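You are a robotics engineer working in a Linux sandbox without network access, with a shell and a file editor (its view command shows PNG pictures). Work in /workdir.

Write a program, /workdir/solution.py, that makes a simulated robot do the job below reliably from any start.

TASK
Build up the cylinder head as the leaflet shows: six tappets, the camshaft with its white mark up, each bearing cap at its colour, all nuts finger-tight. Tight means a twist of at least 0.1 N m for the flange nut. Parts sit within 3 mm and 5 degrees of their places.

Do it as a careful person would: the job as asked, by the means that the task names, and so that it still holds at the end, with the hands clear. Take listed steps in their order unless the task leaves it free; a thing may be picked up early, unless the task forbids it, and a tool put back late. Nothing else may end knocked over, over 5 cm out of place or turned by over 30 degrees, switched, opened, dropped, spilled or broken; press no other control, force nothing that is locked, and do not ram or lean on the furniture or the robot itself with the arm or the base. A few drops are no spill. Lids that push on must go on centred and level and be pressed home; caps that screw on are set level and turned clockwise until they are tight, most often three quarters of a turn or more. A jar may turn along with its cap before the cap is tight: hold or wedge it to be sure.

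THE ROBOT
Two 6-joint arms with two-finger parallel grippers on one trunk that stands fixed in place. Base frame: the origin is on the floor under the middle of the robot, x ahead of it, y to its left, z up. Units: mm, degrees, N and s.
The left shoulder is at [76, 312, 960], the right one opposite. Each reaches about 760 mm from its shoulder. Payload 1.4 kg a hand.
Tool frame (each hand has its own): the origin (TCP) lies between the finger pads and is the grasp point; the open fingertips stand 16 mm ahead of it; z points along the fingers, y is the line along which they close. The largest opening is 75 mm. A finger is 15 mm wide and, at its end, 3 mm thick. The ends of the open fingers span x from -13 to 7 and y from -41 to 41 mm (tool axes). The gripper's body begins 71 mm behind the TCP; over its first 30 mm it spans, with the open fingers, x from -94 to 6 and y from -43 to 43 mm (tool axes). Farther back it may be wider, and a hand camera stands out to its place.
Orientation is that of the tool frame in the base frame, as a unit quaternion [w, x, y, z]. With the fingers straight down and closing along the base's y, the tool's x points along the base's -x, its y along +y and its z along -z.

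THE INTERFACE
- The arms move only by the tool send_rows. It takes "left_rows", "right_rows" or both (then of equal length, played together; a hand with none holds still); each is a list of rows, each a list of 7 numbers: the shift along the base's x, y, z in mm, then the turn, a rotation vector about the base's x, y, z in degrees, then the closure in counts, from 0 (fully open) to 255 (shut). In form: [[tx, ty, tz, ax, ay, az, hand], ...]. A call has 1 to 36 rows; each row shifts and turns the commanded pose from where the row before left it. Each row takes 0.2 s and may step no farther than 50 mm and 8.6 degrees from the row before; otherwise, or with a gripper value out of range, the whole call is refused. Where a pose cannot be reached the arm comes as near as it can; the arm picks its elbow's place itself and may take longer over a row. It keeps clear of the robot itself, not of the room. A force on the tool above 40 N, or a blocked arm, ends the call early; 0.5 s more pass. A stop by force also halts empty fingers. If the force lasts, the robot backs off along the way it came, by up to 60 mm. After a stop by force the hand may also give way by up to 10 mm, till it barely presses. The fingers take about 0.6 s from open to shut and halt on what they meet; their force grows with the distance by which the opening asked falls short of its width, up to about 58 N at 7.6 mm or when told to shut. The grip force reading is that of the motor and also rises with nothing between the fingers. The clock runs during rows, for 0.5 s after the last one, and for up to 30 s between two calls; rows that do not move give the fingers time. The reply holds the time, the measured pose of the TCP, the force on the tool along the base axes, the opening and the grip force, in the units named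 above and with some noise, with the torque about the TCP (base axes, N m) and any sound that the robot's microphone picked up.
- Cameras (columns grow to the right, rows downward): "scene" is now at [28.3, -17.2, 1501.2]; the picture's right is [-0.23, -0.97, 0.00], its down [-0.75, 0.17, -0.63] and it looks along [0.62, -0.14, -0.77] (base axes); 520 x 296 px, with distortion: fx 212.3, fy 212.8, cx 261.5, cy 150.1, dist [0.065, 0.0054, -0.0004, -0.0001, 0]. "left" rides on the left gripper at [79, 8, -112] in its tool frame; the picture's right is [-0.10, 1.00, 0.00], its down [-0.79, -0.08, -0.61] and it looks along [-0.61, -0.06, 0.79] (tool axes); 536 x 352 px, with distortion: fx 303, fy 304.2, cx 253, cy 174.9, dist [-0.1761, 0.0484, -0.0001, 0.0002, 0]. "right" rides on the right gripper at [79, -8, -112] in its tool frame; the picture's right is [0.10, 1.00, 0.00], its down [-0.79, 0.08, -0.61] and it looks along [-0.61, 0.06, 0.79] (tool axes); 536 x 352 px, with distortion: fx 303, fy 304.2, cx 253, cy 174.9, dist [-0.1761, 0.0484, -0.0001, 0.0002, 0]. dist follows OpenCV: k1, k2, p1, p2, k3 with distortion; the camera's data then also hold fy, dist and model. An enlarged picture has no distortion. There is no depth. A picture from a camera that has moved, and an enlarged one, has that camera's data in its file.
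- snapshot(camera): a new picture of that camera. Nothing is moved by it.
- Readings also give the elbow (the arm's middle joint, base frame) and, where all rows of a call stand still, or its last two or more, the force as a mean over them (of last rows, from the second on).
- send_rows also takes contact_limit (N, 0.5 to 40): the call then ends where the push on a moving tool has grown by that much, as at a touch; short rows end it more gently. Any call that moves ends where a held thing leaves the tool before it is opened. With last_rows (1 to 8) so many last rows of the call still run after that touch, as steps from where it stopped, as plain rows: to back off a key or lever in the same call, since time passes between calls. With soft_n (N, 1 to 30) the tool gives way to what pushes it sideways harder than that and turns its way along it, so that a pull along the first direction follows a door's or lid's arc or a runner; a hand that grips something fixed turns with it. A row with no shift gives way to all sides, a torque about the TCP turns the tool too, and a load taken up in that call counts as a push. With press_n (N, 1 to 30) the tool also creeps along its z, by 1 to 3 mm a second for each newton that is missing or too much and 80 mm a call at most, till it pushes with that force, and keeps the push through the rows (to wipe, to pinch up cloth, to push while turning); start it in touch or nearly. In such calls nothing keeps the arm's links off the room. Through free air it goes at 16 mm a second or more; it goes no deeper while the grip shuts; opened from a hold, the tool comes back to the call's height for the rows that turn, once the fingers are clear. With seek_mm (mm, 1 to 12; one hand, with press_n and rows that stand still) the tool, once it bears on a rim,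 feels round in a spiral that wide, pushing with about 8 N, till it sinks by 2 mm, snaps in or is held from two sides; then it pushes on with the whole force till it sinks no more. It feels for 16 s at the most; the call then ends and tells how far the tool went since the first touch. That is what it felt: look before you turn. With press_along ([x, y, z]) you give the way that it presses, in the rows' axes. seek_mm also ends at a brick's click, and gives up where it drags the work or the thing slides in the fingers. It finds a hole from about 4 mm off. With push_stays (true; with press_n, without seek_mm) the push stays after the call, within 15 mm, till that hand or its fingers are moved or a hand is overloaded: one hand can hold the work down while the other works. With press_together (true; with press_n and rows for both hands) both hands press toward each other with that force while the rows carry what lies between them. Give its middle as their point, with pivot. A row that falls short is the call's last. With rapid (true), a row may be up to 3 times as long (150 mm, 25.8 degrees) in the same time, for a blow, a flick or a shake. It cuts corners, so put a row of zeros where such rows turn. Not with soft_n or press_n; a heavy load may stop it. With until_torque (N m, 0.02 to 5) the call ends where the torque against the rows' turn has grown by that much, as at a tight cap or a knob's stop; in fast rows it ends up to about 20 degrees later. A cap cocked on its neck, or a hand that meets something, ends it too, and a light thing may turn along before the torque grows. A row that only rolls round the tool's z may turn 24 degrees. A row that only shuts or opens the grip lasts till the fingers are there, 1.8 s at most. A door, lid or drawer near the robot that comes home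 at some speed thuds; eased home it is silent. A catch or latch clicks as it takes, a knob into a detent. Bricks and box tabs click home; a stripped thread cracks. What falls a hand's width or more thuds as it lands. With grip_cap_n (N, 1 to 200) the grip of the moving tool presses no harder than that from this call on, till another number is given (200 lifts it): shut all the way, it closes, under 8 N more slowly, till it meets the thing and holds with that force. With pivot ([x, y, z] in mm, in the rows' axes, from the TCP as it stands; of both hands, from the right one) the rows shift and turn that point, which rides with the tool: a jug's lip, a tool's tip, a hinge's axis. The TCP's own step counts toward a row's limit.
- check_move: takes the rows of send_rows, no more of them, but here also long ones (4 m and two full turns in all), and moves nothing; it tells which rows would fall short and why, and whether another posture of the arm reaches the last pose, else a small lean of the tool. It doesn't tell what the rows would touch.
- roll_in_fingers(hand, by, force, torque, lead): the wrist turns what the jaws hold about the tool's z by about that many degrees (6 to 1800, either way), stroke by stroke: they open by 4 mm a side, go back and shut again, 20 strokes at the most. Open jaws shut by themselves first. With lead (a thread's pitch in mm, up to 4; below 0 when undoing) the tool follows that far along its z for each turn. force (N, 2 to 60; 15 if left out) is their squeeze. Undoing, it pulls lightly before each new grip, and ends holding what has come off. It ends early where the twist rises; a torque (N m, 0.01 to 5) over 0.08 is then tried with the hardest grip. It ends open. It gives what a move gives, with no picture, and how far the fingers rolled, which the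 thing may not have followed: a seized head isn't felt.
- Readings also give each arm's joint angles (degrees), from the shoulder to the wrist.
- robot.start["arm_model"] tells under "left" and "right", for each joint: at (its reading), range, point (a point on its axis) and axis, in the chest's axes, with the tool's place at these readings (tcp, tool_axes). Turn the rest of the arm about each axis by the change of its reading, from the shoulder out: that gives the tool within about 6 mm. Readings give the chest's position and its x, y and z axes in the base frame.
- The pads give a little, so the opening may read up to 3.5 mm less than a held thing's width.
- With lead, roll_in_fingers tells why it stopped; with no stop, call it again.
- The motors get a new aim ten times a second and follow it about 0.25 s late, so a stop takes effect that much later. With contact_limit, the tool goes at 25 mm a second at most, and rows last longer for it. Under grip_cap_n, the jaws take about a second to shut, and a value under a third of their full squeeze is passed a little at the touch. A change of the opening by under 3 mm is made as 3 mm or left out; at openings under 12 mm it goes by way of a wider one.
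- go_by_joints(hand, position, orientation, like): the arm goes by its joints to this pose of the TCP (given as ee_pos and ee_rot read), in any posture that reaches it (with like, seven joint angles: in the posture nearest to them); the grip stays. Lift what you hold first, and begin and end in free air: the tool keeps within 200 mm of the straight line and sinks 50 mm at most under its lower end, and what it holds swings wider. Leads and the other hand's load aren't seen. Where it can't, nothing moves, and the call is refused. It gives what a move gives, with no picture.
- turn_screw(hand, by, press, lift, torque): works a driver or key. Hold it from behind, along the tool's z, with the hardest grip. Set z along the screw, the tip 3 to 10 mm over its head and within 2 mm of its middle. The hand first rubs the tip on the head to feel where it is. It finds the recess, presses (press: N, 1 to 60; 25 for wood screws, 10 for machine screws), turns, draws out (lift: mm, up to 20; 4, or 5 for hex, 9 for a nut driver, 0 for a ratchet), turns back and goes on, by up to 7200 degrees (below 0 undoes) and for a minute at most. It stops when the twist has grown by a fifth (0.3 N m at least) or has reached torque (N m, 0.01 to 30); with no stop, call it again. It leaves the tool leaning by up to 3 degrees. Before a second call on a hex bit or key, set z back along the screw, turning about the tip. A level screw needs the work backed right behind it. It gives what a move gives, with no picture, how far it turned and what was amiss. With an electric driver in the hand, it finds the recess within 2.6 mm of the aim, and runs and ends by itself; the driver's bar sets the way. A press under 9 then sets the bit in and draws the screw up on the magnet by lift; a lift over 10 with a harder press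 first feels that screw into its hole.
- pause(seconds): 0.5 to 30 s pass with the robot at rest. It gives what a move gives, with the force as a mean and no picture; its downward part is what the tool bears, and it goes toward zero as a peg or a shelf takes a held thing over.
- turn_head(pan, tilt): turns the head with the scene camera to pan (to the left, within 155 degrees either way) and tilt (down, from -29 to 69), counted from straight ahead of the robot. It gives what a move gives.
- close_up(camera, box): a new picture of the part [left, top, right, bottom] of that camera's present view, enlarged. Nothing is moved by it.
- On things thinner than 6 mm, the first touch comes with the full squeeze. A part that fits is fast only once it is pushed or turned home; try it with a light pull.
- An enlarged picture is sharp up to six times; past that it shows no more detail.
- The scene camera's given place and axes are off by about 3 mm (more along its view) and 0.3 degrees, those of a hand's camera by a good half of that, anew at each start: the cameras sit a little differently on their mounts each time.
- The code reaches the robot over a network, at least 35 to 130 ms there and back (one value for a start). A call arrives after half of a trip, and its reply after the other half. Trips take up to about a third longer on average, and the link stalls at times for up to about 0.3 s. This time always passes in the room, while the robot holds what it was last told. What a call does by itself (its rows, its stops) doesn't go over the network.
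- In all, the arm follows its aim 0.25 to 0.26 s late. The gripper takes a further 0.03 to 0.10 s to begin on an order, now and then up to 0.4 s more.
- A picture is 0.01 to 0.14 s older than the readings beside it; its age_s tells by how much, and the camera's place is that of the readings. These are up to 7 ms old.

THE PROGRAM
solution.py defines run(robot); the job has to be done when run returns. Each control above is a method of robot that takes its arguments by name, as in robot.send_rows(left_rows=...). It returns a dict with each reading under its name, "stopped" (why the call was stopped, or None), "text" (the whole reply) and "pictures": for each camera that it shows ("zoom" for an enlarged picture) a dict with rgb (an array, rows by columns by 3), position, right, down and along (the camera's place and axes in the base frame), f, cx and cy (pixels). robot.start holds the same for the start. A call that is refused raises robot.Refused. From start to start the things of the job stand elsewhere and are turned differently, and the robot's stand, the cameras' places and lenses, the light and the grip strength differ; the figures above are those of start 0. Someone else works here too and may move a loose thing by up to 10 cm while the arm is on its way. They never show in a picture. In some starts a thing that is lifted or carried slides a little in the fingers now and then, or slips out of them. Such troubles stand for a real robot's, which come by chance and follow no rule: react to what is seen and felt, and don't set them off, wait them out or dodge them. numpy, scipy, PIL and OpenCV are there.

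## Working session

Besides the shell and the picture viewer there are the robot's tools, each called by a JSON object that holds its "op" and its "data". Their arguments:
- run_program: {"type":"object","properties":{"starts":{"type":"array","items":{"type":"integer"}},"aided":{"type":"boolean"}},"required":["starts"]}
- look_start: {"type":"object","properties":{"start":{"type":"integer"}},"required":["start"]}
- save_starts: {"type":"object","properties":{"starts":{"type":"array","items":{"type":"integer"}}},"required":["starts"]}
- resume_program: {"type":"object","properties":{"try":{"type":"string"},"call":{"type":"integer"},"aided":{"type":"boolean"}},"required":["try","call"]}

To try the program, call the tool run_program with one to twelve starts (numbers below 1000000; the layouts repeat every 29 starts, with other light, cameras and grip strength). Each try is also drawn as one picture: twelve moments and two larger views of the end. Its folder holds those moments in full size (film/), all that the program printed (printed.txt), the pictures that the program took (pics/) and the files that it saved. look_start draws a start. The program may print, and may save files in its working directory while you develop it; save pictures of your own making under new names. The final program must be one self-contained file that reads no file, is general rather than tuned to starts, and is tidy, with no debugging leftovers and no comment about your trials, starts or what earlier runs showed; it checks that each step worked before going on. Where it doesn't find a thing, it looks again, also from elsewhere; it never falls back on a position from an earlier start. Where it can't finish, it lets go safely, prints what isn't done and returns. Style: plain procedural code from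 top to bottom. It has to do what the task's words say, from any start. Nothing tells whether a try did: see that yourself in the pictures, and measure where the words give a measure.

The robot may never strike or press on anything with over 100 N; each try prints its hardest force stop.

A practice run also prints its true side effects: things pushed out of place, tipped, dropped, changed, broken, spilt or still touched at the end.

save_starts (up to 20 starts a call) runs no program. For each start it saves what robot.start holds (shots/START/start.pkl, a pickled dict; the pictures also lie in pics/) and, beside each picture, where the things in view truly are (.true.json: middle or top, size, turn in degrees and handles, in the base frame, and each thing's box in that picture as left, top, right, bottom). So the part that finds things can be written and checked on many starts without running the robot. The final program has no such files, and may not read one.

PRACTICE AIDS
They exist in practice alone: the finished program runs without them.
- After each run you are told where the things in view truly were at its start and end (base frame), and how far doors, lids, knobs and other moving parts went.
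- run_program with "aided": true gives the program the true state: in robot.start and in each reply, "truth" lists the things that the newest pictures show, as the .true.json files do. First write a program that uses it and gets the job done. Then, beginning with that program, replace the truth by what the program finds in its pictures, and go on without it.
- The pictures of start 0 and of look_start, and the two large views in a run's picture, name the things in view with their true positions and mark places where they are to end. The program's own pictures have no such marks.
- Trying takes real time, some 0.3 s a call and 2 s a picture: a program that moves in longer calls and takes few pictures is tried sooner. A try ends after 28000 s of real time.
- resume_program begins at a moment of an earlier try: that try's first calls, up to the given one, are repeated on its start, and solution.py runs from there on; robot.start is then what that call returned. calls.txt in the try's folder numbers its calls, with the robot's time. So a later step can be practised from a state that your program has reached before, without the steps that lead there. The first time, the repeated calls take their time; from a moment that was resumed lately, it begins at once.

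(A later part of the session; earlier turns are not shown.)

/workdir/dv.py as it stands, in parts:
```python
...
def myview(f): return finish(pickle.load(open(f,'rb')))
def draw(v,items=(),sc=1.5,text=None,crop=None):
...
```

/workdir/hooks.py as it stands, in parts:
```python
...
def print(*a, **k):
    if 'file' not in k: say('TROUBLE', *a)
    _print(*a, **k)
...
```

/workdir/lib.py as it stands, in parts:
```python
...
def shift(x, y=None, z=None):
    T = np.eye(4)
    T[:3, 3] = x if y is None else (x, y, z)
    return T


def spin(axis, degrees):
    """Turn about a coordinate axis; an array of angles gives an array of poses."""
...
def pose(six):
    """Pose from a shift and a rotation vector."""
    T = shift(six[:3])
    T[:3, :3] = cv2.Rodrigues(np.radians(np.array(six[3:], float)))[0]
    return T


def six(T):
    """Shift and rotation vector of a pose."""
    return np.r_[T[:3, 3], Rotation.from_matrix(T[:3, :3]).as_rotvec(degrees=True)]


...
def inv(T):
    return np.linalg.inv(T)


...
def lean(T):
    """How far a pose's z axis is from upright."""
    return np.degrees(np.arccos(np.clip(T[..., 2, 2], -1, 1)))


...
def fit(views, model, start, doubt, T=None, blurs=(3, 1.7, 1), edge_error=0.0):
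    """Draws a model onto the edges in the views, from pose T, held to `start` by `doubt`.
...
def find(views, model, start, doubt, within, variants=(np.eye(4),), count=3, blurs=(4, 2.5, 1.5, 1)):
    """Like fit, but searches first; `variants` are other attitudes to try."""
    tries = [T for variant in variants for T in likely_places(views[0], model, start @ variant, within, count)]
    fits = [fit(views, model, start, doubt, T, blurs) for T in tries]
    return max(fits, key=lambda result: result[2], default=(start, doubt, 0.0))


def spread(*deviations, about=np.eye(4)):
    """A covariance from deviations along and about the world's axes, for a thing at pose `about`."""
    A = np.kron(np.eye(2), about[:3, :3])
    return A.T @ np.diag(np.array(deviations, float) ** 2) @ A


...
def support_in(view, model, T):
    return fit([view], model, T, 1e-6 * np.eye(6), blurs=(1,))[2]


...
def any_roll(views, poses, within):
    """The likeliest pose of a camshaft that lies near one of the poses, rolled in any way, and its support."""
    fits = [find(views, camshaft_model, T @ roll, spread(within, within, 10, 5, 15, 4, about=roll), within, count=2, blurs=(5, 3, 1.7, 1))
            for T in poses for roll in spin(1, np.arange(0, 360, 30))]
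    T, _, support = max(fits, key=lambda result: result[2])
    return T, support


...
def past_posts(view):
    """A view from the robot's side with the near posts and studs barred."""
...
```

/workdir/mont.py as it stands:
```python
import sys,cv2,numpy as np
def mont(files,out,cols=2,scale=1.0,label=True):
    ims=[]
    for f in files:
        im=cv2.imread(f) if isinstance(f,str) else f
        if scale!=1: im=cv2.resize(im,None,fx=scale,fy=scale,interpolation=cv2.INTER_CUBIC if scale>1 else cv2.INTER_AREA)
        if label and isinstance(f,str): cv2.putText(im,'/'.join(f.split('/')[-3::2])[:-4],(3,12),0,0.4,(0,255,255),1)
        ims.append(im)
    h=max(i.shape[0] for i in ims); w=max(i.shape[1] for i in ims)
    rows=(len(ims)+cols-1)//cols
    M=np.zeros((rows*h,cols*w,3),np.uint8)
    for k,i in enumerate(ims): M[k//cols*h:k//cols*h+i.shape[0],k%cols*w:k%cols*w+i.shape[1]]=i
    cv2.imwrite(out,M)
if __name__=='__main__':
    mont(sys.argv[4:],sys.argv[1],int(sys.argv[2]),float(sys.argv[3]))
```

```bash
cd /workdir && cat src/2_move.py; cat src/8_nuts.py
```

```text
# ---------------------------------------------------------------- moving
# Each joint is a spring that sticks until its command leads it by a degree or so. All
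# moves are therefore made in joint angles, with that lead added, and only then turned
# into rows. The smallest steps are made by short kicks, or by a shaking that dies away.

STIFFNESS = np.array([1.4, 1.4, 1.4, 0.175, 0.175, 0.175])
LEAD = np.array([0.3, 1.45, 0.6, 0.7, 0.65, 0.5])
KICK = np.array([0.75, 2.2, 1.2, 1.1, 1.2, 0.8])
SHAKEN = np.array([True, False, False, False, True, True])
BACKLASH = np.array([0.15, 0, 0, 0, 0.12, 0.1])
HEAVY = 0.3


def read_pose(reply, hand):
    T = shift(reply[hand + '_ee_pos'])
    T[:3, :3] = Rotation.from_quat(np.roll(reply[hand + '_ee_rot'], -1)).as_matrix()
    return T


def note(reply):
    """Takes in a reply's readings. The tool's pose refines the coarser joint angles."""
    for hand, arm in arms.items():
        q = np.delete(reply[hand + '_joint angles'], 2)
        weight = np.array([1 / 0.08] * 3 + [1 / 0.06] * 3)
        A = np.vstack([jacobian(hand, q) * weight[:, None], np.eye(6) / 0.03])
        miss = step_between(forward(hand, q), read_pose(reply, hand)) * weight
        q = arm['read'] = q + np.linalg.lstsq(A, np.r_[miss, np.zeros(6)], rcond=None)[0]
        q = np.clip(arm.get('q', q), q - BACKLASH, q + BACKLASH)
        keep = np.ones(len(PROBES))
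        keep[LOCAL] = np.exp(-np.abs(q - arm.get('q', q)).sum() / 12)
        arm['errors'] = arm['errors'] * keep
        arm['doubt'] = arm['doubt'] * np.outer(keep, keep) + np.diag((1 - keep ** 2) * ERROR_SPREAD ** 2)
        arm.update(q=q, gap=reply[hand + '_finger_gap'], force=np.array(reply[hand + '_wrist_force']))
    return reply


def hold(hand, part):
    arms[hand].update(part=part, load=KINDS[part['kind']]['kg'] if part else 0)


def rows_for(hand, commands):
    """Rows that take the commanded posture through (joint angles, opening) pairs.

    The robot rounds each row, so what is lost by that is carried on to the next."""
    arm, rows = arms[hand], []
    for q, gap in commands:
        probe = forward(hand, np.linspace(arm['aim'], q, 6))
        steps = np.array([step_between(a, b) for a, b in zip(probe, probe[1:])])
        longest = 5 * max(np.linalg.norm(steps[:, :3], axis=1).max() / 45, np.linalg.norm(steps[:, 3:], axis=1).max() / 8)
        poses = forward(hand, np.linspace(arm['aim'], q, int(longest) + 2))
        for a, b in zip(poses, poses[1:]):
            step = step_between(a, b) + arm['owed']
            row = np.r_[step[:3].round(1), step[3:].round(2)]
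            rows.append([*row.tolist(), int(round(np.clip(255 * (1 - gap / OPEN), 0, 255)))])
            arm['owed'] = step - row
        arm['aim'], arm['asked'] = q, gap
    return rows


def send(hand, commands, **options):
    """Runs the commands, and makes sure that they ran out and that nothing was lost."""
    arm = arms[hand]
    if not np.isfinite([q for q, _ in commands]).all():
        raise Trouble('the %s arm cannot reach that far' % hand)
    rows = rows_for(hand, commands)
    for first in range(0, len(rows), 36):
        reply = note(world['robot'].send_rows(**{hand + '_rows': rows[first:first + 36]}, **options))
        stop = reply['stopped'] or 'out of reach' * ('out of reach' in reply['text'])
        if stop:
            wanted, arm['aim'] = arm['aim'], arm['read']
            if 'blocked' in stop and 'row %d ' % len(rows) in stop and arrives_after_all(hand, wanted):
                stop = ''
        part = arm['part']
        if part and ('left the tool' in stop or arm['gap'] < 0.6 * KINDS[part['kind']]['width']):
            hold(hand, None)
            raise Trouble('the %s has slipped out' % part['name'])
        if stop:
            raise Trouble('the %s arm did not get there: %s' % (hand, stop))


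def arrives_after_all(hand, command):
    """Gives an arm that is told as blocked, though nothing pushes on it, the time to come to its command."""
    arm = arms[hand]
    if np.linalg.norm(arm['force']) > 20:
        return False
    go_by_joints(hand, command)
    note(world['robot'].pause(seconds=4))
    return np.abs(resting(hand, arm['q']) - command).max() < 5


def lead_for(hand, q, force, point):
    """The lead with which the joints exert a force (N) at a point of the tool."""
    return np.degrees(jacobian(hand, q, point)[:3].T @ force) / 1000 / STIFFNESS


def resting(hand, q):
    """The command that holds a posture with no joint about to slip."""
    arm = arms[hand]
    return q + arm['lead'].mean(0) + lead_for(hand, q, (0, 0, 9.81 * arm['load']), arm['load_at'])


def slackened(hand, q):
    """The resting command, let down a little where it would lead so far that the arm counted as blocked."""
    command = resting(hand, q)
    lead = np.linalg.norm((forward(hand, command) - forward(hand, q))[:3, 3])
    return command + np.clip((lead - 66) / 22, 0, 0.6) * LEAD * (0, 1, 1, 1, 0, 0)


def follow(hand, path, gap=None, free=True, rest=1, regrip=None, down=0, **options):
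    """Follows a path of motor angles, bearing `down` with so many N; in free air it also learns each joint's lead.

    The fingers go to `regrip` before the arm starts, or to `gap` while it moves."""
    arm = arms[hand]
    wanted, path = path, list(np.clip(path, np.minimum(LOW + 1, arm['q']), np.maximum(HIGH - 1, arm['q'])))
    if not (np.abs(np.subtract(wanted, path)) < 4).all():
        raise Trouble('the %s arm cannot reach that far' % hand)
    ways = np.diff([arm['q']] + list(path), axis=0)
    commands = [resting(hand, q) + np.clip(way / 0.05, -1, 1) * (arm['lead'][1] - arm['lead'][0]) / 2
                + lead_for(hand, q, (0, 0, -down), PADS) for q, way in zip(path, ways)]
    gap = next(value for value in (regrip, gap, arm['asked']) if value is not None)
    commands += commands[-1:] * rest
    if arm['load'] > HEAVY:
        commands += [commands[-1], slackened(hand, path[-1])]
    send(hand, [(q, gap) for q in [arm['aim']] * (regrip is not None) + commands], **options)
    for j in np.flatnonzero(np.abs(ways[-3:].sum(0)) > 1.5) if free else ():
        arm['lead'][int(ways[-1, j] > 0), j] += np.clip(0.3 * (path[-1][j] - arm['q'][j]), -0.25, 0.25)
    usual = np.array([-LEAD, LEAD])
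    arm['lead'] = np.clip(arm['lead'], usual - 0.9 * LEAD, usual + 0.9 * LEAD)


def calm(hand):
    """Waits till an arm has stopped swinging."""
    for _ in range(8):
        before = tool_pose(hand)
        note(world['robot'].pause(seconds=0.5))
        if np.linalg.norm((tool_pose(hand) - before)[:3, 3]) < 0.6:
            return


def straight(start, end, stride):
    """Poses along the straight way to `end`, at most `stride` mm apart."""
    step = step_between(start, end)
    n = int(max(np.linalg.norm(step[:3]), 6 * np.linalg.norm(step[3:])) / stride) + 1
    return np.array([shift(start[:3, 3]) @ pose(step * k / n) @ shift(-start[:3, 3]) @ start for k in range(1, n + 1)])


def line(hand, T, stride=20, **options):
    """Moves the tool along a straight line to the pose T."""
    follow(hand, list(joints_for(hand, straight(tool_pose(hand), T, stride))), **options)


def nudge(hand, change):
    """Turns the joints by small angles, and learns from how far they went."""
    arm = arms[hand]
    goal, way, side = arm['q'] + change, np.sign(change), (change > 0).astype(int)
    shaken = (change != 0) & SHAKEN
    kicked = (change != 0) & ~SHAKEN & (np.abs(change) < 0.7)
    commands = np.tile(resting(hand, goal - change * kicked), (17 if shaken.any() else 5, 1))
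    commands[-1] = slackened(hand, goal - change * kicked)
    commands[:4] += ~kicked * ~shaken * way * (arm['lead'][1] - arm['lead'][0]) / 2
    commands[0] += kicked * way * (arm['kick'][side, range(6)] + np.abs(change) / 0.42)
    for k, size in enumerate(np.linspace(1.8, 0.8, len(commands) - 1)):
        commands[k] += shaken * KICK * size * np.cos(np.radians(90 * k + np.array((0, 0, 0, 0, 0, 90))))
    send(hand, [(command, arm['asked']) for command in commands])
    arm['q'] = np.where(shaken, arm['read'], arm['q'])
    for j, (short, went) in enumerate(zip(goal - arm['q'], arm['q'] - goal + change)):
        if SHAKEN[j]:
            arm['lead'][:, j] += 0.6 * shaken[j] * np.clip(short, -0.4, 0.4)
        elif not change[j] or (kicked[j] and way[j] * went < -0.1):
            arm['lead'][:, j] -= 0.8 * np.clip(went, -0.4, 0.4)
        elif kicked[j]:
            arm['kick'][side[j], j] = np.clip(arm['kick'][side[j], j] + 1.4 * way[j] * short, 0.4 * KICK[j], 2 * KICK[j])
        else:
            arm['lead'][:, j] += np.roll((0.6, 0.3), side[j]) * np.clip(short, -0.8, 0.8)


def miss_at(hand, T, point, glide):
    """What a point of the tool lacks to its place in pose T, and how the joints mend that.

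    With `glide`, the height apart, it is what would be lacking after the shoulder alone
    had brought the point down."""
    miss = step_between(tool_pose(hand) @ shift(point), T @ shift(point))
    J = np.kron(np.eye(2), world['base'][:3, :3]) @ jacobian(hand, arms[hand]['q'], point)
    slide = np.eye(6) - glide * np.outer(J[:, 1] / J[2, 1] * (1, 1, 0, 1, 1, 1), (0, 0, 1, 0, 0, 0))
    return slide @ miss, slide @ J


def settle(hand, T, slack, point=(0, 0, 0), hover=0, tries=8):
    """Nudges as few joints as will do till the tool is at pose T, or hovers that high over it.

    `slack` is what is allowed along each axis and about each. Returns the miss in slacks.
    The elbow is kept from drifting toward full stretch."""
    jitter = np.array([0.07, 0.25, 0.5, 0.1, 0.07, 0.12])
    slack, least = np.array(slack, float), np.inf
    bend = np.nan_to_num(joints_for(hand, shift(0, 0, hover) @ T)[2], nan=arms[hand]['q'][2])
    for attempt in range(tries + 1):
        miss, J = miss_at(hand, T, point, hover > 0)
        miss, J = (miss + (0, 0, hover, 0, 0, 0)) / slack, J / slack[:, None]
        size = np.linalg.norm(miss)
        least = min(least, size)
        if size < 1 or size > least + 3 or attempt == tries:
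            return size
        miss, J = np.r_[miss, (bend - arms[hand]['q'][2]) / 3], np.vstack([J, np.eye(6)[2] / 3])
        options = []
        for used in np.array(list(itertools.product((False, True), repeat=6)))[1:]:
            change = np.zeros(6)
            change[used] = np.linalg.lstsq(J[:, used], miss, rcond=None)[0]
            cost = ((J @ change - miss) ** 2).sum() + ((J * used * (jitter + 0.1 * np.abs(change))) ** 2).sum()
            options.append((cost + min(joint_room(arms[hand]['q'] + change), 0) ** 2, change))
        nudge(hand, min(options, key=lambda option: option[0])[1])


def go_by_joints(hand, q):
    """A move after which the commanded posture is known exactly."""
    T = forward(hand, q)
    note(world['robot'].go_by_joints(hand=hand, position=T[:3, 3].tolist(), like=np.insert(q, 2, 0).tolist(),
                                     orientation=np.roll(Rotation.from_matrix(T[:3, :3]).as_quat(), 1).tolist()))
    arms[hand]['aim'] = q


def set_fingers(hand, gap, force=None):
    options = {} if force is None else {'grip_cap_n': force}
    send(hand, [(arms[hand]['aim'], gap)], **options)
    return arms[hand]['gap']


# ---------------------------------------------------------------- turning the nuts
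# The fingers hold the nut while the whole hand swings round the stud, stroke by stroke.

PITCH, NUT_OPENING, TWIST = 1.25, 28, 0.2


def stroke_for(part):
    """The hand, its grip and the first and last azimuth of the handiest stroke round a nut."""
    x, y = part['place']
    around = [(T, solid) for T, solid in obstacles(part) if solid[:2] != (x, y) or solid[6] != STUD_TOP]
    azimuths, options = np.arange(170, -171, -5.0), []
    for hand, tilt in itertools.product(HANDS, TILTS):
        poses = shift(x, y, KINDS['nut']['seat']) @ spin(2, azimuths) @ pinch(4, tilt)
        costs = np.max([pose_costs(hand, shift(0, 0, up) @ poses, NUT_OPENING, around, 3, 14 - up) for up in (0, 7)], 0)
        for span in (120, 60, 55, 50, 45, 40, 35):
            worst = np.lib.stride_tricks.sliding_window_view(costs, span // 5 + 1).max(1)
            first = azimuths[worst.argmin()]
            cost = 3 * worst.min() + 1500 / span + 4 * (span % 60 > 0) + 0.15 * abs(tilt - 10)
            options.append((cost, hand, pinch(4, tilt), first, first - span))
    cost, *stroke = cheapest(options)
    if cost == np.inf:
        raise Trouble('no hand can turn the %s' % part['name'])
    return stroke


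def nut_height(hand, part, heights):
    """Measures the height of a nut on its stud, near one of the heights; the first if it does not show."""
    view = take(hand, (*part['place'], np.mean(heights) + 5), 100)
    masked = dict(view, barred=view['barred'].copy())
    bar(masked, shift(*part['place'], 0), [(0, 0, 0, 0, 7, min(heights), max(heights) + 10)])
    sight_head(hand, [masked])
    fits = [fit([dict(view, pose=camera_pose(hand))], nut_model, shift(*part['place'], height) @ turn,
                spread(0.5, 0.5, 3, 2, 2, 20), blurs=(8, 5, 3, 1.7, 1)) for height in heights for turn in turns_of('nut')]
    T, _, support = max(fits, key=lambda result: result[2])
    return T[2, 3] if support > 0.3 else heights[0]


def tighten(part):
    """Runs a nut down its stud until it stands on the cap and has twice resisted the fingers."""
    hand, grip, first, last = stroke_for(part)
    arm, seat, height, offset = arms[hand], KINDS['nut']['seat'], part['pose'][2, 3], np.zeros(3)

    def at(azimuth):
        return shift(*part['place'], max(height - 2, seat + 0.4)) @ spin(2, azimuth) @ grip

    def swing(start, end, stride, aside=(0, 0, 0), **options):
        azimuths = np.linspace(start, end, int(np.ceil(abs(end - start) / stride)) + 1)[1:]
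        follow(hand, list(joints_for(hand, shift(aside) @ at(azimuths))), free=False, **options)

    def stroke():
        """Turns the nut once. Tells why that ended early, if it did."""
        gently = height - PITCH * (first - last) / 360 < seat + 0.5
        try:
            swing(first, last, 4 if gently else 7, regrip=0, grip_cap_n=40, **({'until_torque': TWIST} if gently else {}))
        except Trouble as stop:
            if 'torque' not in str(stop) and 'left the tool' not in str(stop):
                raise
            return str(stop)
        return ''

    world['failures'].append((hand, at(first)))
    travel(hand, over(hand, at(first), 26), NUT_OPENING)
    find_head_again(hand)
    height = nut_height(hand, part, [height])
    line(hand, at(first), 5)
    resisted, missed, unseen = 0, 0, np.inf
    for _ in range(int(4500 / (first - last))):
        if unseen >= 350 or height < seat + 1:
            height, unseen = nut_height(hand, part, [height]), 0
        if resisted >= 2 and height < seat + 1:
            world['failures'].pop()
            return lift(hand)
        settle(hand, at(first), (4, 4, 2.8, 6, 6, 12), PADS, tries=2)
        stop = stroke()
        reached = np.clip(heading(tool_pose(hand) @ inv(grip)), last, first - 1)
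        if 9 < arm['gap'] < 16.8:
            resisted = (resisted + ('torque' in stop)) * bool(stop)
            height, unseen = max(seat, height - PITCH * (first - reached) / 360), unseen + first - last
        else:
            missed, unseen = missed + 1, np.inf
        if stop:
            set_fingers(hand, NUT_OPENING)
            go_by_joints(hand, resting(hand, arm['q']))
        swing(reached, first, 7, offset, regrip=NUT_OPENING)
        if not stop:
            offset = np.clip(offset + 0.7 * miss_at(hand, at(first), PADS, False)[0][:3], -6, 6)
        if missed > 5:
            break
    raise Trouble('the %s does not become tight' % part['name'])
```

```bash
cd /workdir && cat > tmp/ck.py <<'EOF'
from dv import *
import time
def cands(place,before,after):
    model, before, after = tappet_top_model, past_posts(before), past_posts(after)
    doubt=spread(0.5,0.5,2,2,4,1)
    f1=[fit([after],model,shift(*place,z),doubt) for z in np.arange(-11.6,3,2)]
    f2=[fit([after],model,shift(*place,0)@spin(2,way)@spin(1,t),spread(1,1,1.5,4,4,1)) for t in (12,22,32,42) for way in range(0,360,30)]
    out=[]
    for f in (f1,f2):
        T,_,s=max(f,key=lambda r:r[2]); out.append((T,s,support_in(before,model,T)))
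    return out,after
ims=[]
R='runs/063_start232/my/%04d.pkl'
for b,a,y in ((69,101,60),(403,458,20),(473,592,-20)):
    t=time.time()
    out,after=cands((0,y),myview(R%b),myview(R%a))
    print(a,[(T[:3,3].round(1),round(lean(T)),round(s,2),round(s0,2)) for T,s,s0 in out],round(time.time()-t,1))
    ims.append(draw(after,[(tappet_top_model,out[1][0])],3,a,(400,300)))
    ims.append(draw(after,[(np.array([[0,0,12.]]),out[1][0])],3,a,(400,300)))
mont(ims,'tmp/a.png',2)
EOF
./py tmp/ck.py; grep -n "newly_at\|STEP" runs/063_start232/say.txt | head -30
```

```text
101 [(array([ -0.2,  59.9, -13.4]), 10, np.float64(0.36), np.float64(0.22)), (array([-2.2, 60.9, -3.1]), 18, np.float64(0.61), np.float64(0.17))] 0.2
458 [(array([-0.3, 20.2, -4.6]), 9, np.float64(0.55), np.float64(0.22)), (array([-1.6, 19. , -2.2]), 12, np.float64(0.56), np.float64(0.22))] 0.2
592 [(array([ -0.3, -20.8,  -8.5]), 7, np.float64(0.28), np.float64(0.2)), (array([ -0.9, -18.8,  -1.5]), 22, np.float64(0.58), np.float64(0.11))] 0.2
9:[34] STEP tappet (0, 100) 39.0
44:[69] newly_at [ -0.07 100.11 -12.16  -0.61  -1.61   0.  ]
45:[69] STEP tappet (0, 60) 98.2
77:[101] newly_at None
93:[127] newly_at None
108:[154] newly_at None
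133:[191] newly_at None
151:[219] newly_at None
167:[245] newly_at None
180:[268] newly_at None
193:[291] newly_at None
312:[403] newly_at [ -0.11  59.78 -13.23   0.59   1.08  -0.  ]
313:[403] STEP tappet (0, 20) 704.6
379:[458] newly_at [-0.3  20.17 -4.59 -1.94 -9.07  0.  ]
387:[473] newly_at [ -0.09  20.12 -12.56  -0.42  -1.81  -0.  ]
388:[473] STEP tappet (0, -20) 829.4
524:[592] newly_at None
728:[774] newly_at [ -0.13 -20.16 -13.09   0.91   0.94  -0.  ]
729:[774] STEP tappet (0, -60) 1459.6
737:[787] newly_at None
811:[868] newly_at None
885:[950] newly_at None
```

View /workdir/tmp/a.png

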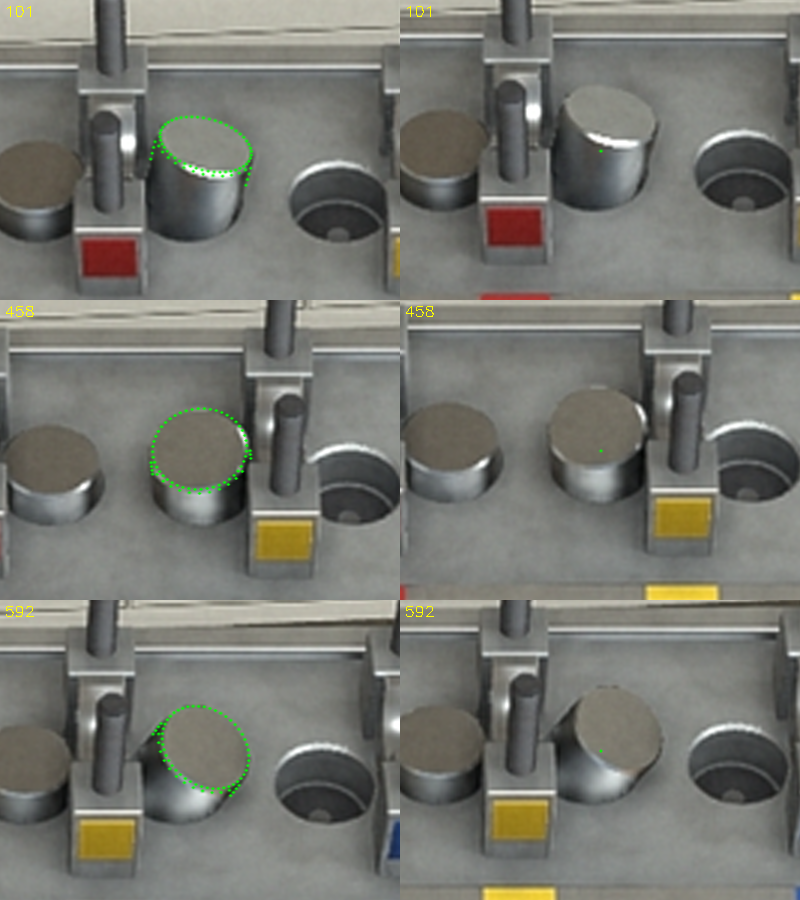

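```bash
cd /workdir && for d in runs/06[03]_* runs/05[5-9]_*; do [ -f $d/say.txt ] && echo $d $(awk '/STEP camshaft/{f=1} /STEP red cap/{f=0} f && /look_at_load/{print $3}' $d/say.txt | head -30 | tr '\n' ' '); done; awk '/STEP camshaft/{f=1} /STEP red cap/{f=0} f' runs/063_start247/say.txt | grep -v "lead\|nudge" | cut -c1-170 | head -50
```

```text
runs/060_start225
runs/063_start232
runs/063_start235 0.44 0.47 0.47 0.46 0.47 0.46 0.47 0.47 0.46
runs/063_start238 0.47 0.5 0.51 0.52 0.52 0.51
runs/063_start246 0.47 0.48 0.48 0.49 0.48 0.48 0.48 0.48 0.49
runs/063_start247 0.42 0.27 0.27 0.29 0.26 0.26 0.48 0.47 0.42 0.49 0.43 0.45 0.46 0.45 0.48 0.48 0.49 0.5
runs/063_start253 0.48 0.5 0.49 0.49 0.5
runs/063_start254 0.42 0.45 0.44 0.44 0.44 0.45
runs/063_start259 0.41 0.31 0.38 0.43 0.42 0.42 0.42 0.41 0.41 0.42 0.42 0.43 0.42 0.43 0.41
runs/057_start12 0.43
runs/057_start180 0.47 0.44 0.44 0.46 0.47 0.44 0.48 0.45 0.47 0.32 0.35 0.36 0.37 0.37 0.35 0.37 0.36 0.5 0.56 0.55 0.56 0.56 0.55 0.55 0.56 0.57
runs/057_start2 0.42 0.51 0.53 0.54 0.57 0.52 0.54 0.5 0.52 0.38 0.43 0.43 0.44 0.43 0.44
runs/057_start20 0.55 0.54 0.55 0.56 0.55 0.56 0.54
runs/059_start225
[328] STEP camshaft (0, 0) 539.6
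[329] route ===== camshaft [-184. -256.] -> [0. 0.] right az 81 tilt 30 via None cost 26
[334] look_at True 0.43 [-179.52 -236.97  -51.9 ] lean 0
[337] look_at True 0.54 [-179.28 -236.97  -52.08] lean 0
[339] settle 0.95 [-180.06 -219.96  -42.68]
[340] set_fingers 21.7
[343] look_at_load 0.42 [35.79  0.11 -8.64]
[343] pick [  -3.21   35.53    9.11 -107.29   97.99    7.55]
[343] attitude_for az 0 sink 7
[348] look_at_load 0.27 [35.79  0.11 -8.64]
[348] sight right 18 0.54 [-0.1  1.9  2.2  0.2 -0.3  0.2] chi 8.2 q [ 27.  50.  53.  44.  72. -60.]
[348] look_at_work 0.54 [ 2.22  2.33 67.36  0.43 -0.12  0.53]
[348] attitude_for az 0 sink 7
[353] look_at_load 0.27 [35.79  0.11 -8.64]
[353] sight right 18 0.54 [-0.5  1.1  0.6  0.  -0.1  0.1] chi 3.8 q [ 27.  51.  53.  44.  72. -60.]
[353] look_at_work 0.54 [ 1.65  1.88 65.56  0.34  0.08  0.41]
[353] attitude_for az 0 sink 7
[358] look_at_load 0.29 [35.79  0.11 -8.64]
[358] sight right 18 0.57 [-0.   0.7  0.5  0.  -0.1  0.1] chi 2.5 q [ 27.  50.  54.  44.  72. -60.]
[358] look_at_work 0.57 [-0.06  0.01 62.43  0.    0.29  0.29]
[358] attitude_for az 0 sink 7
[363] look_at_load 0.26 [35.79  0.11 -8.64]
[363] sight right 18 0.58 [-0.2  0.4  0.4  0.  -0.   0. ] chi 0.8 q [ 27.  50.  52.  45.  72. -60.]
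[363] look_at_work 0.58 [ 2.47  1.36 73.94  0.43 -0.35  0.18]
[363] TROUBLE At the camshaft: the camshaft is not plainly seen over its place
[364] route ===== camshaft [-184. -256.] -> [0. 0.] right az 81 tilt 10 via None cost 33
[364] route ===== camshaft [-126.   -1.] -> [0. 0.] left az -91 tilt 27 via None cost 29
[364] route ===== camshaft [-171.   -1.] -> [0. 0.] left az -61 tilt 27 via None cost 28
[364] route ===== camshaft [-125.   54.] -> [0. 0.] left az -91 tilt 27 via None cost 29
[364] route ===== camshaft [ -36. -386.] -> [0. 0.] right az -2 tilt 13 via None cost 36
[364] route ===== camshaft [ -36. -386.] -> [0. 0.] right az -31 tilt 33 via None cost 47
[364] route ===== camshaft [-126. -386.] -> [0. 0.] right az -91 tilt 33 via None cost 47
[364] landing [-183.99 -255.55  -53.  ] lean 0 tilt 29
[369] look_at_load 0.26 [35.79  0.11 -8.64]
[372] let_go
[372] put_down cpu 3
[377] newly_at None
[384] recognise {'camshaft': [[-181, -256]], 'cap': [[183, -253], [-70, -251], [33, -308]], 'tappet': [], 'nut': [[-29, 386], [-118, 434], [-216, 366], [-82, 197], [-189,
[384] route ===== camshaft [-181. -256.] -> [0. 0.] right az 81 tilt 10 via None cost 33
[388] look_at True 0.57 [-176.43 -235.95  -53.1 ] lean 6
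[391] look_at True 0.6 [-176.1  -236.08  -52.49] lean 6
[392] settle 0.43 [-177.89 -216.59  -45.16]
[393] set_fingers 23.6
[396] look_at_load 0.48 [39.57 -0.52  4.34]
[396] pick [  -3.93   38.23   10.4  -112.35  110.5   -11.  ]
[396] TROUBLE At the camshaft: the camshaft sits askew in the fingers
[397] route ===== camshaft [-184. -256.] -> [0. 0.] right az 81 tilt 10 via None cost 33
[397] route ===== camshaft [-126.   -1.] -> [0. 0.] left az -91 tilt 27 via None cost 29
[397] route ===== camshaft [-125.   54.] -> [0. 0.] left az -91 tilt 27 via None cost 29
[397] route ===== camshaft [-171.   -1.] -> [0. 0.] left az -61 tilt 27 via None cost 28
```

```bash
cd /workdir && cat > tmp/cs2.py <<'EOF'
from dv import *
R='runs/063_start247/my/%04d.pkl'
held=inv(pose(np.array([-3.21,35.53,9.11,-107.29,97.99,7.55])))
ims=[]
for a,b in ((342,343),(347,348),(357,358),(368,369)):
    vs=[myview(R%a),myview(R%b)]
    for v in vs: v['barred']*=0
    start=vs[0]['tool']@held
    res=[]
    for d in (2,6):
        T,_,s=find(vs,camshaft_model,start,spread(*[d]*6),2+2*d,blurs=(3,2,1.3,1)); res.append((round(s,2),six(inv(start)@T).round(1)))
    T2,s2=any_roll(vs,[start],10)
    print(a,res,round(s2,2),six(inv(start)@T2).round(1),[round(support_in(v,camshaft_model,start),2) for v in vs])
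    if a in (342,347): ims+=[draw(v,[(camshaft_model,start),(camshaft_model,T2)],1.4,a) for v in vs]
mont(ims,'tmp/a.png',2)
EOF
./py tmp/cs2.py
```

```text
342 [(np.float64(0.42), array([ 0. ,  0.1, -0.1,  0. ,  0.3,  0.1])), (np.float64(0.42), array([ 0. ,  0.1, -0.1,  0. ,  0.1,  0. ]))] 0.42 [ 0.   0.2 -0.1  0.   0.2  0. ] [np.float64(0.38), np.float64(0.44)]
347 [(np.float64(0.27), array([ 1.2,  0.7, -1.4,  0.2, -0.2,  0.8])), (np.float64(0.28), array([ 1.2,  0.8, -1.5,  0.2, -0.2,  0.8]))] 0.31 [ 1.6  5.4 -3.3  3.2 -2.8  1.7] [np.float64(0.19), np.float64(0.25)]
357 [(np.float64(0.3), array([-1. ,  2.6,  5. ,  0.4, -0.7,  0.8])), (np.float64(0.26), array([ 1.6,  1.2, -1.4,  0.4, -6.7,  0.3]))] 0.27 [   4.    -3.6   -7.2   -1.1 -150.7    0.6] [np.float64(0.19), np.float64(0.24)]
368 [(np.float64(0.26), array([ 0.8, -1.2, -0.1, -0.8, -3.1,  1.1])), (np.float64(0.24), array([-1.5,  4.7,  3.2,  0.8, -0.6,  0.6]))] 0.27 [   1.9   -7.6   -2.8    1.9 -162.    -0.6] [np.float64(0.15), np.float64(0.22)]
```

View /workdir/tmp/a.png

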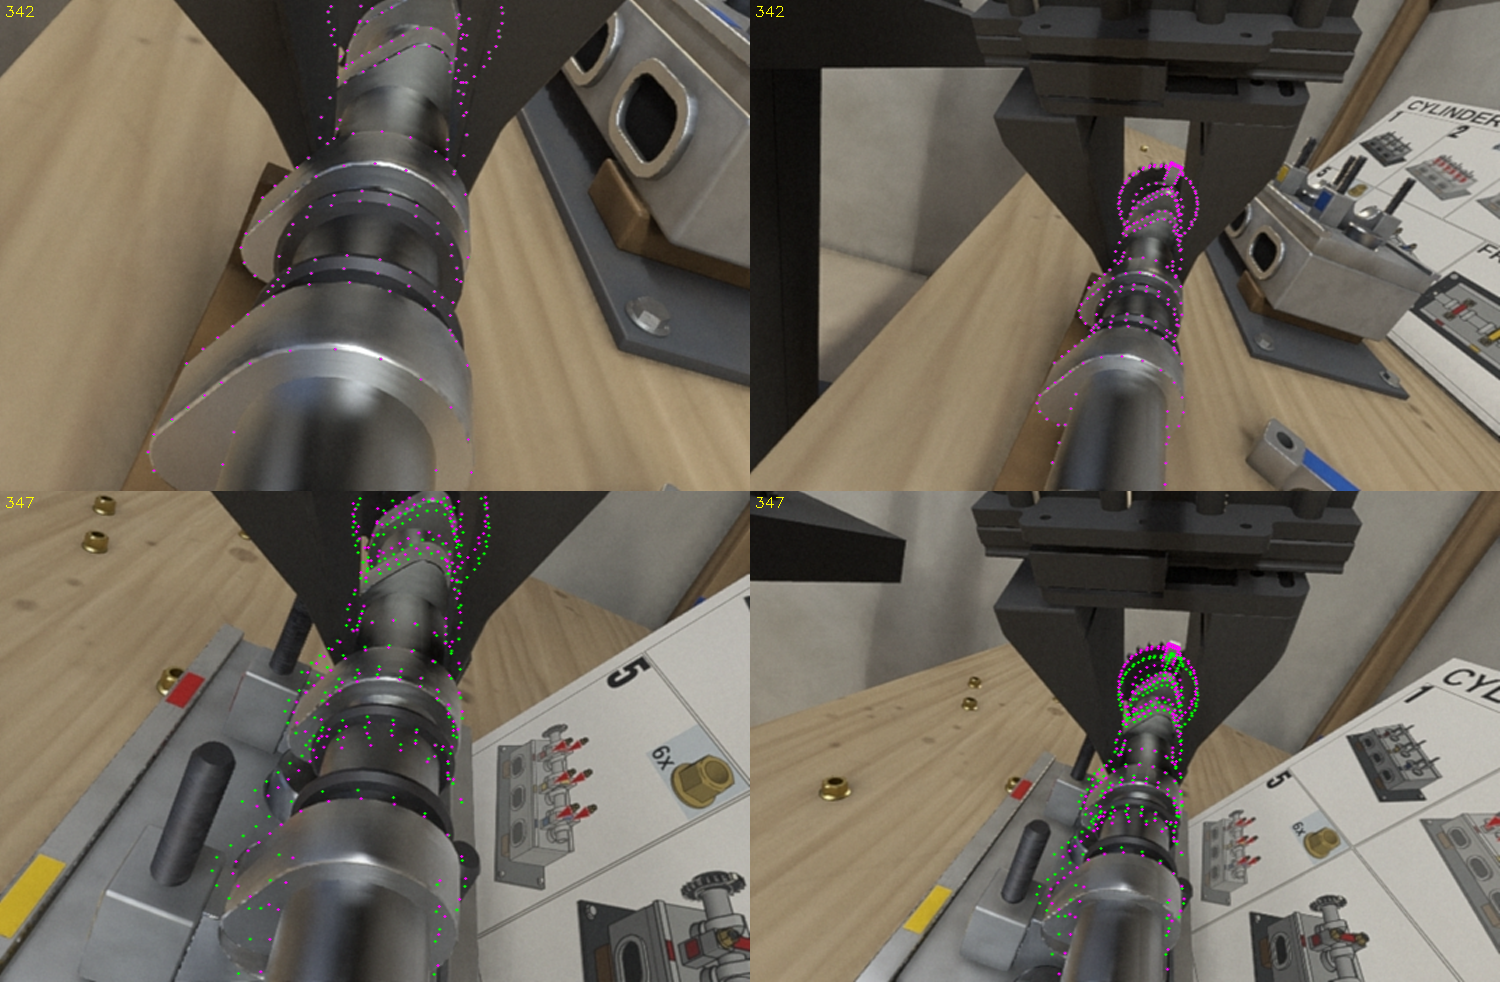

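```bash
cd /workdir && cat > tmp/cs2.py <<'EOF'
from dv import *
import time
R='runs/063_start247/my/%04d.pkl'
held=inv(pose(np.array([-3.21,35.53,9.11,-107.29,97.99,7.55])))
ims=[]
for a,b in ((342,343),(347,348),(352,353),(357,358),(362,363),(368,369)):
    vs=[myview(R%a),myview(R%b)]
    for v in vs: v['barred']*=0
    start=vs[0]['tool']@held
    res=[]
    for d in (2,4,6):
        t=time.time()
        var=shift(0,40,0)@spin(0,np.arange(-2,3)*d*1.)@shift(0,-40,0)
        T,_,s=find(vs,camshaft_model,start,spread(*[d]*6),2+2*d,var,blurs=(3,2,1.3,1)); res.append((float(round(s,2)),six(inv(start)@T).round(1),round(time.time()-t,1)))
    print(a,res)
    if a in (347,368): ims+=[draw(v,[(camshaft_model,T)],1.4,a) for v in vs]
mont(ims,'tmp/a.png',2)
EOF
C=300 ./py tmp/cs2.py
```

```text
342 [(0.42, array([-0. ,  0.1, -0. ,  0. ,  0.1,  0. ]), 0.5), (0.42, array([ 0. ,  0.1, -0.1,  0. ,  0.2,  0. ]), 0.5), (0.42, array([ 0. ,  0.1, -0.1,  0. ,  0.1,  0. ]), 0.5)]
347 [(0.32, array([ 1.1,  3.4, -2. ,  3.1, -2.5,  1.4]), 0.5), (0.32, array([ 2.8, -2.4, -6.2,  4.3, -0.3,  1.2]), 0.5), (0.33, array([ 1.2,  1.9, -9.2,  7.2, -4.2,  1.1]), 0.5)]
352 [(0.31, array([ 2.5, -3.6, -5.2,  3.9, -1.4,  0.9]), 0.4), (0.32, array([ 2.7, -2.9, -5.7,  4.1, -1.1,  1. ]), 0.5), (0.45, array([ 2.9,  0.4, -7.5,  6.5, -3.5,  2.1]), 0.5)]
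357 [(0.32, array([ 2.3, -4.6, -4.4,  3.6, -1.1,  0.8]), 0.4), (0.32, array([ 2.3, -4.9, -4.3,  3.4, -1.9,  0.6]), 0.5), (0.34, array([ 1.9,  0.7, -7.2,  6.3, -3.6,  1.5]), 0.5)]
362 [(0.31, array([ 2.6, -4. , -4.8,  3.8, -1.9,  1. ]), 0.4), (0.31, array([ 2.7, -3.3, -5.3,  4.1, -1.9,  1. ]), 0.5), (0.29, array([-0.6, -0.5, -5.8,  5.8, -4.3,  0.3]), 0.5)]
368 [(0.32, array([ 2.7, -2.8, -5.3,  4.9, -2.3,  1.7]), 0.5), (0.45, array([ 3. ,  0.5, -7.5,  6.6, -3.4,  2.1]), 0.5), (0.43, array([ 3. ,  0.2, -7.3,  6.5, -3.2,  2. ]), 0.5)]
```

```bash
cd /workdir && cat > tmp/cs2.py <<'EOF'
from dv import *
import time
R='runs/063_start247/my/%04d.pkl'
held=inv(pose(np.array([-3.21,35.53,9.11,-107.29,97.99,7.55])))
for a,b in ((342,343),(347,348),(352,353),(357,358),(362,363),(368,369)):
    vs=[myview(R%a),myview(R%b)]
    for v in vs: v['barred']*=0
    start=vs[0]['tool']@held
    for d in (2,4):
      res=[]
      for blurs in ((3,2,1.3,1),(6,4,3,2,1.3,1),(10,7,5,3,2,1.3,1)):
       for order in (1,-1):
        t=time.time()
        var=shift(0,40,0)@spin(0,np.arange(-3,4)*3.)@shift(0,-40,0)
        T,_,s=find(vs[::order],camshaft_model,start,spread(*[d]*6),2+2*d,var,blurs=blurs); res.append((float(round(s,2)),float(six(inv(start)@T).round(1)[3])))
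      print(a,d,res,round(time.time()-t,1))
EOF
C=300 ./py tmp/cs2.py
```

```text
342 2 [(0.42, 0.1), (0.42, 0.0), (0.42, 0.0), (0.42, 0.0), (0.42, 0.0), (0.42, 0.0)] 1.2
342 4 [(0.42, 0.0), (0.42, 0.0), (0.42, 0.0), (0.42, 0.0), (0.42, 0.0), (0.42, 0.0)] 1.1
347 2 [(0.42, 6.2), (0.33, 6.3), (0.46, 6.4), (0.46, 6.4), (0.46, 6.4), (0.45, 6.4)] 1.1
347 4 [(0.32, 4.3), (0.4, 6.5), (0.46, 6.5), (0.46, 6.5), (0.46, 6.5), (0.46, 6.5)] 1.1
352 2 [(0.42, 6.3), (0.31, 6.1), (0.46, 6.5), (0.45, 6.4), (0.45, 6.4), (0.45, 6.4)] 1.2
352 4 [(0.44, 6.5), (0.39, 6.3), (0.46, 6.6), (0.46, 6.6), (0.46, 6.6), (0.46, 6.6)] 1.2
357 2 [(0.32, 3.6), (0.39, 5.8), (0.46, 6.5), (0.46, 6.5), (0.46, 6.4), (0.46, 6.4)] 1.1
357 4 [(0.46, 6.6), (0.34, 5.8), (0.46, 6.6), (0.46, 6.6), (0.46, 6.6), (0.46, 6.6)] 1.1
362 2 [(0.31, 4.2), (0.31, 5.2), (0.46, 6.5), (0.45, 6.5), (0.45, 6.5), (0.45, 6.5)] 1.1
362 4 [(0.31, 4.3), (0.33, 5.8), (0.46, 6.6), (0.46, 6.6), (0.46, 6.7), (0.46, 6.6)] 1.1
368 2 [(0.45, 6.6), (0.27, 4.2), (0.46, 6.6), (0.46, 6.6), (0.46, 6.6), (0.46, 6.6)] 1.1
368 4 [(0.45, 6.7), (0.26, 1.4), (0.46, 6.7), (0.46, 6.7), (0.46, 6.7), (0.46, 6.7)] 1.2
```

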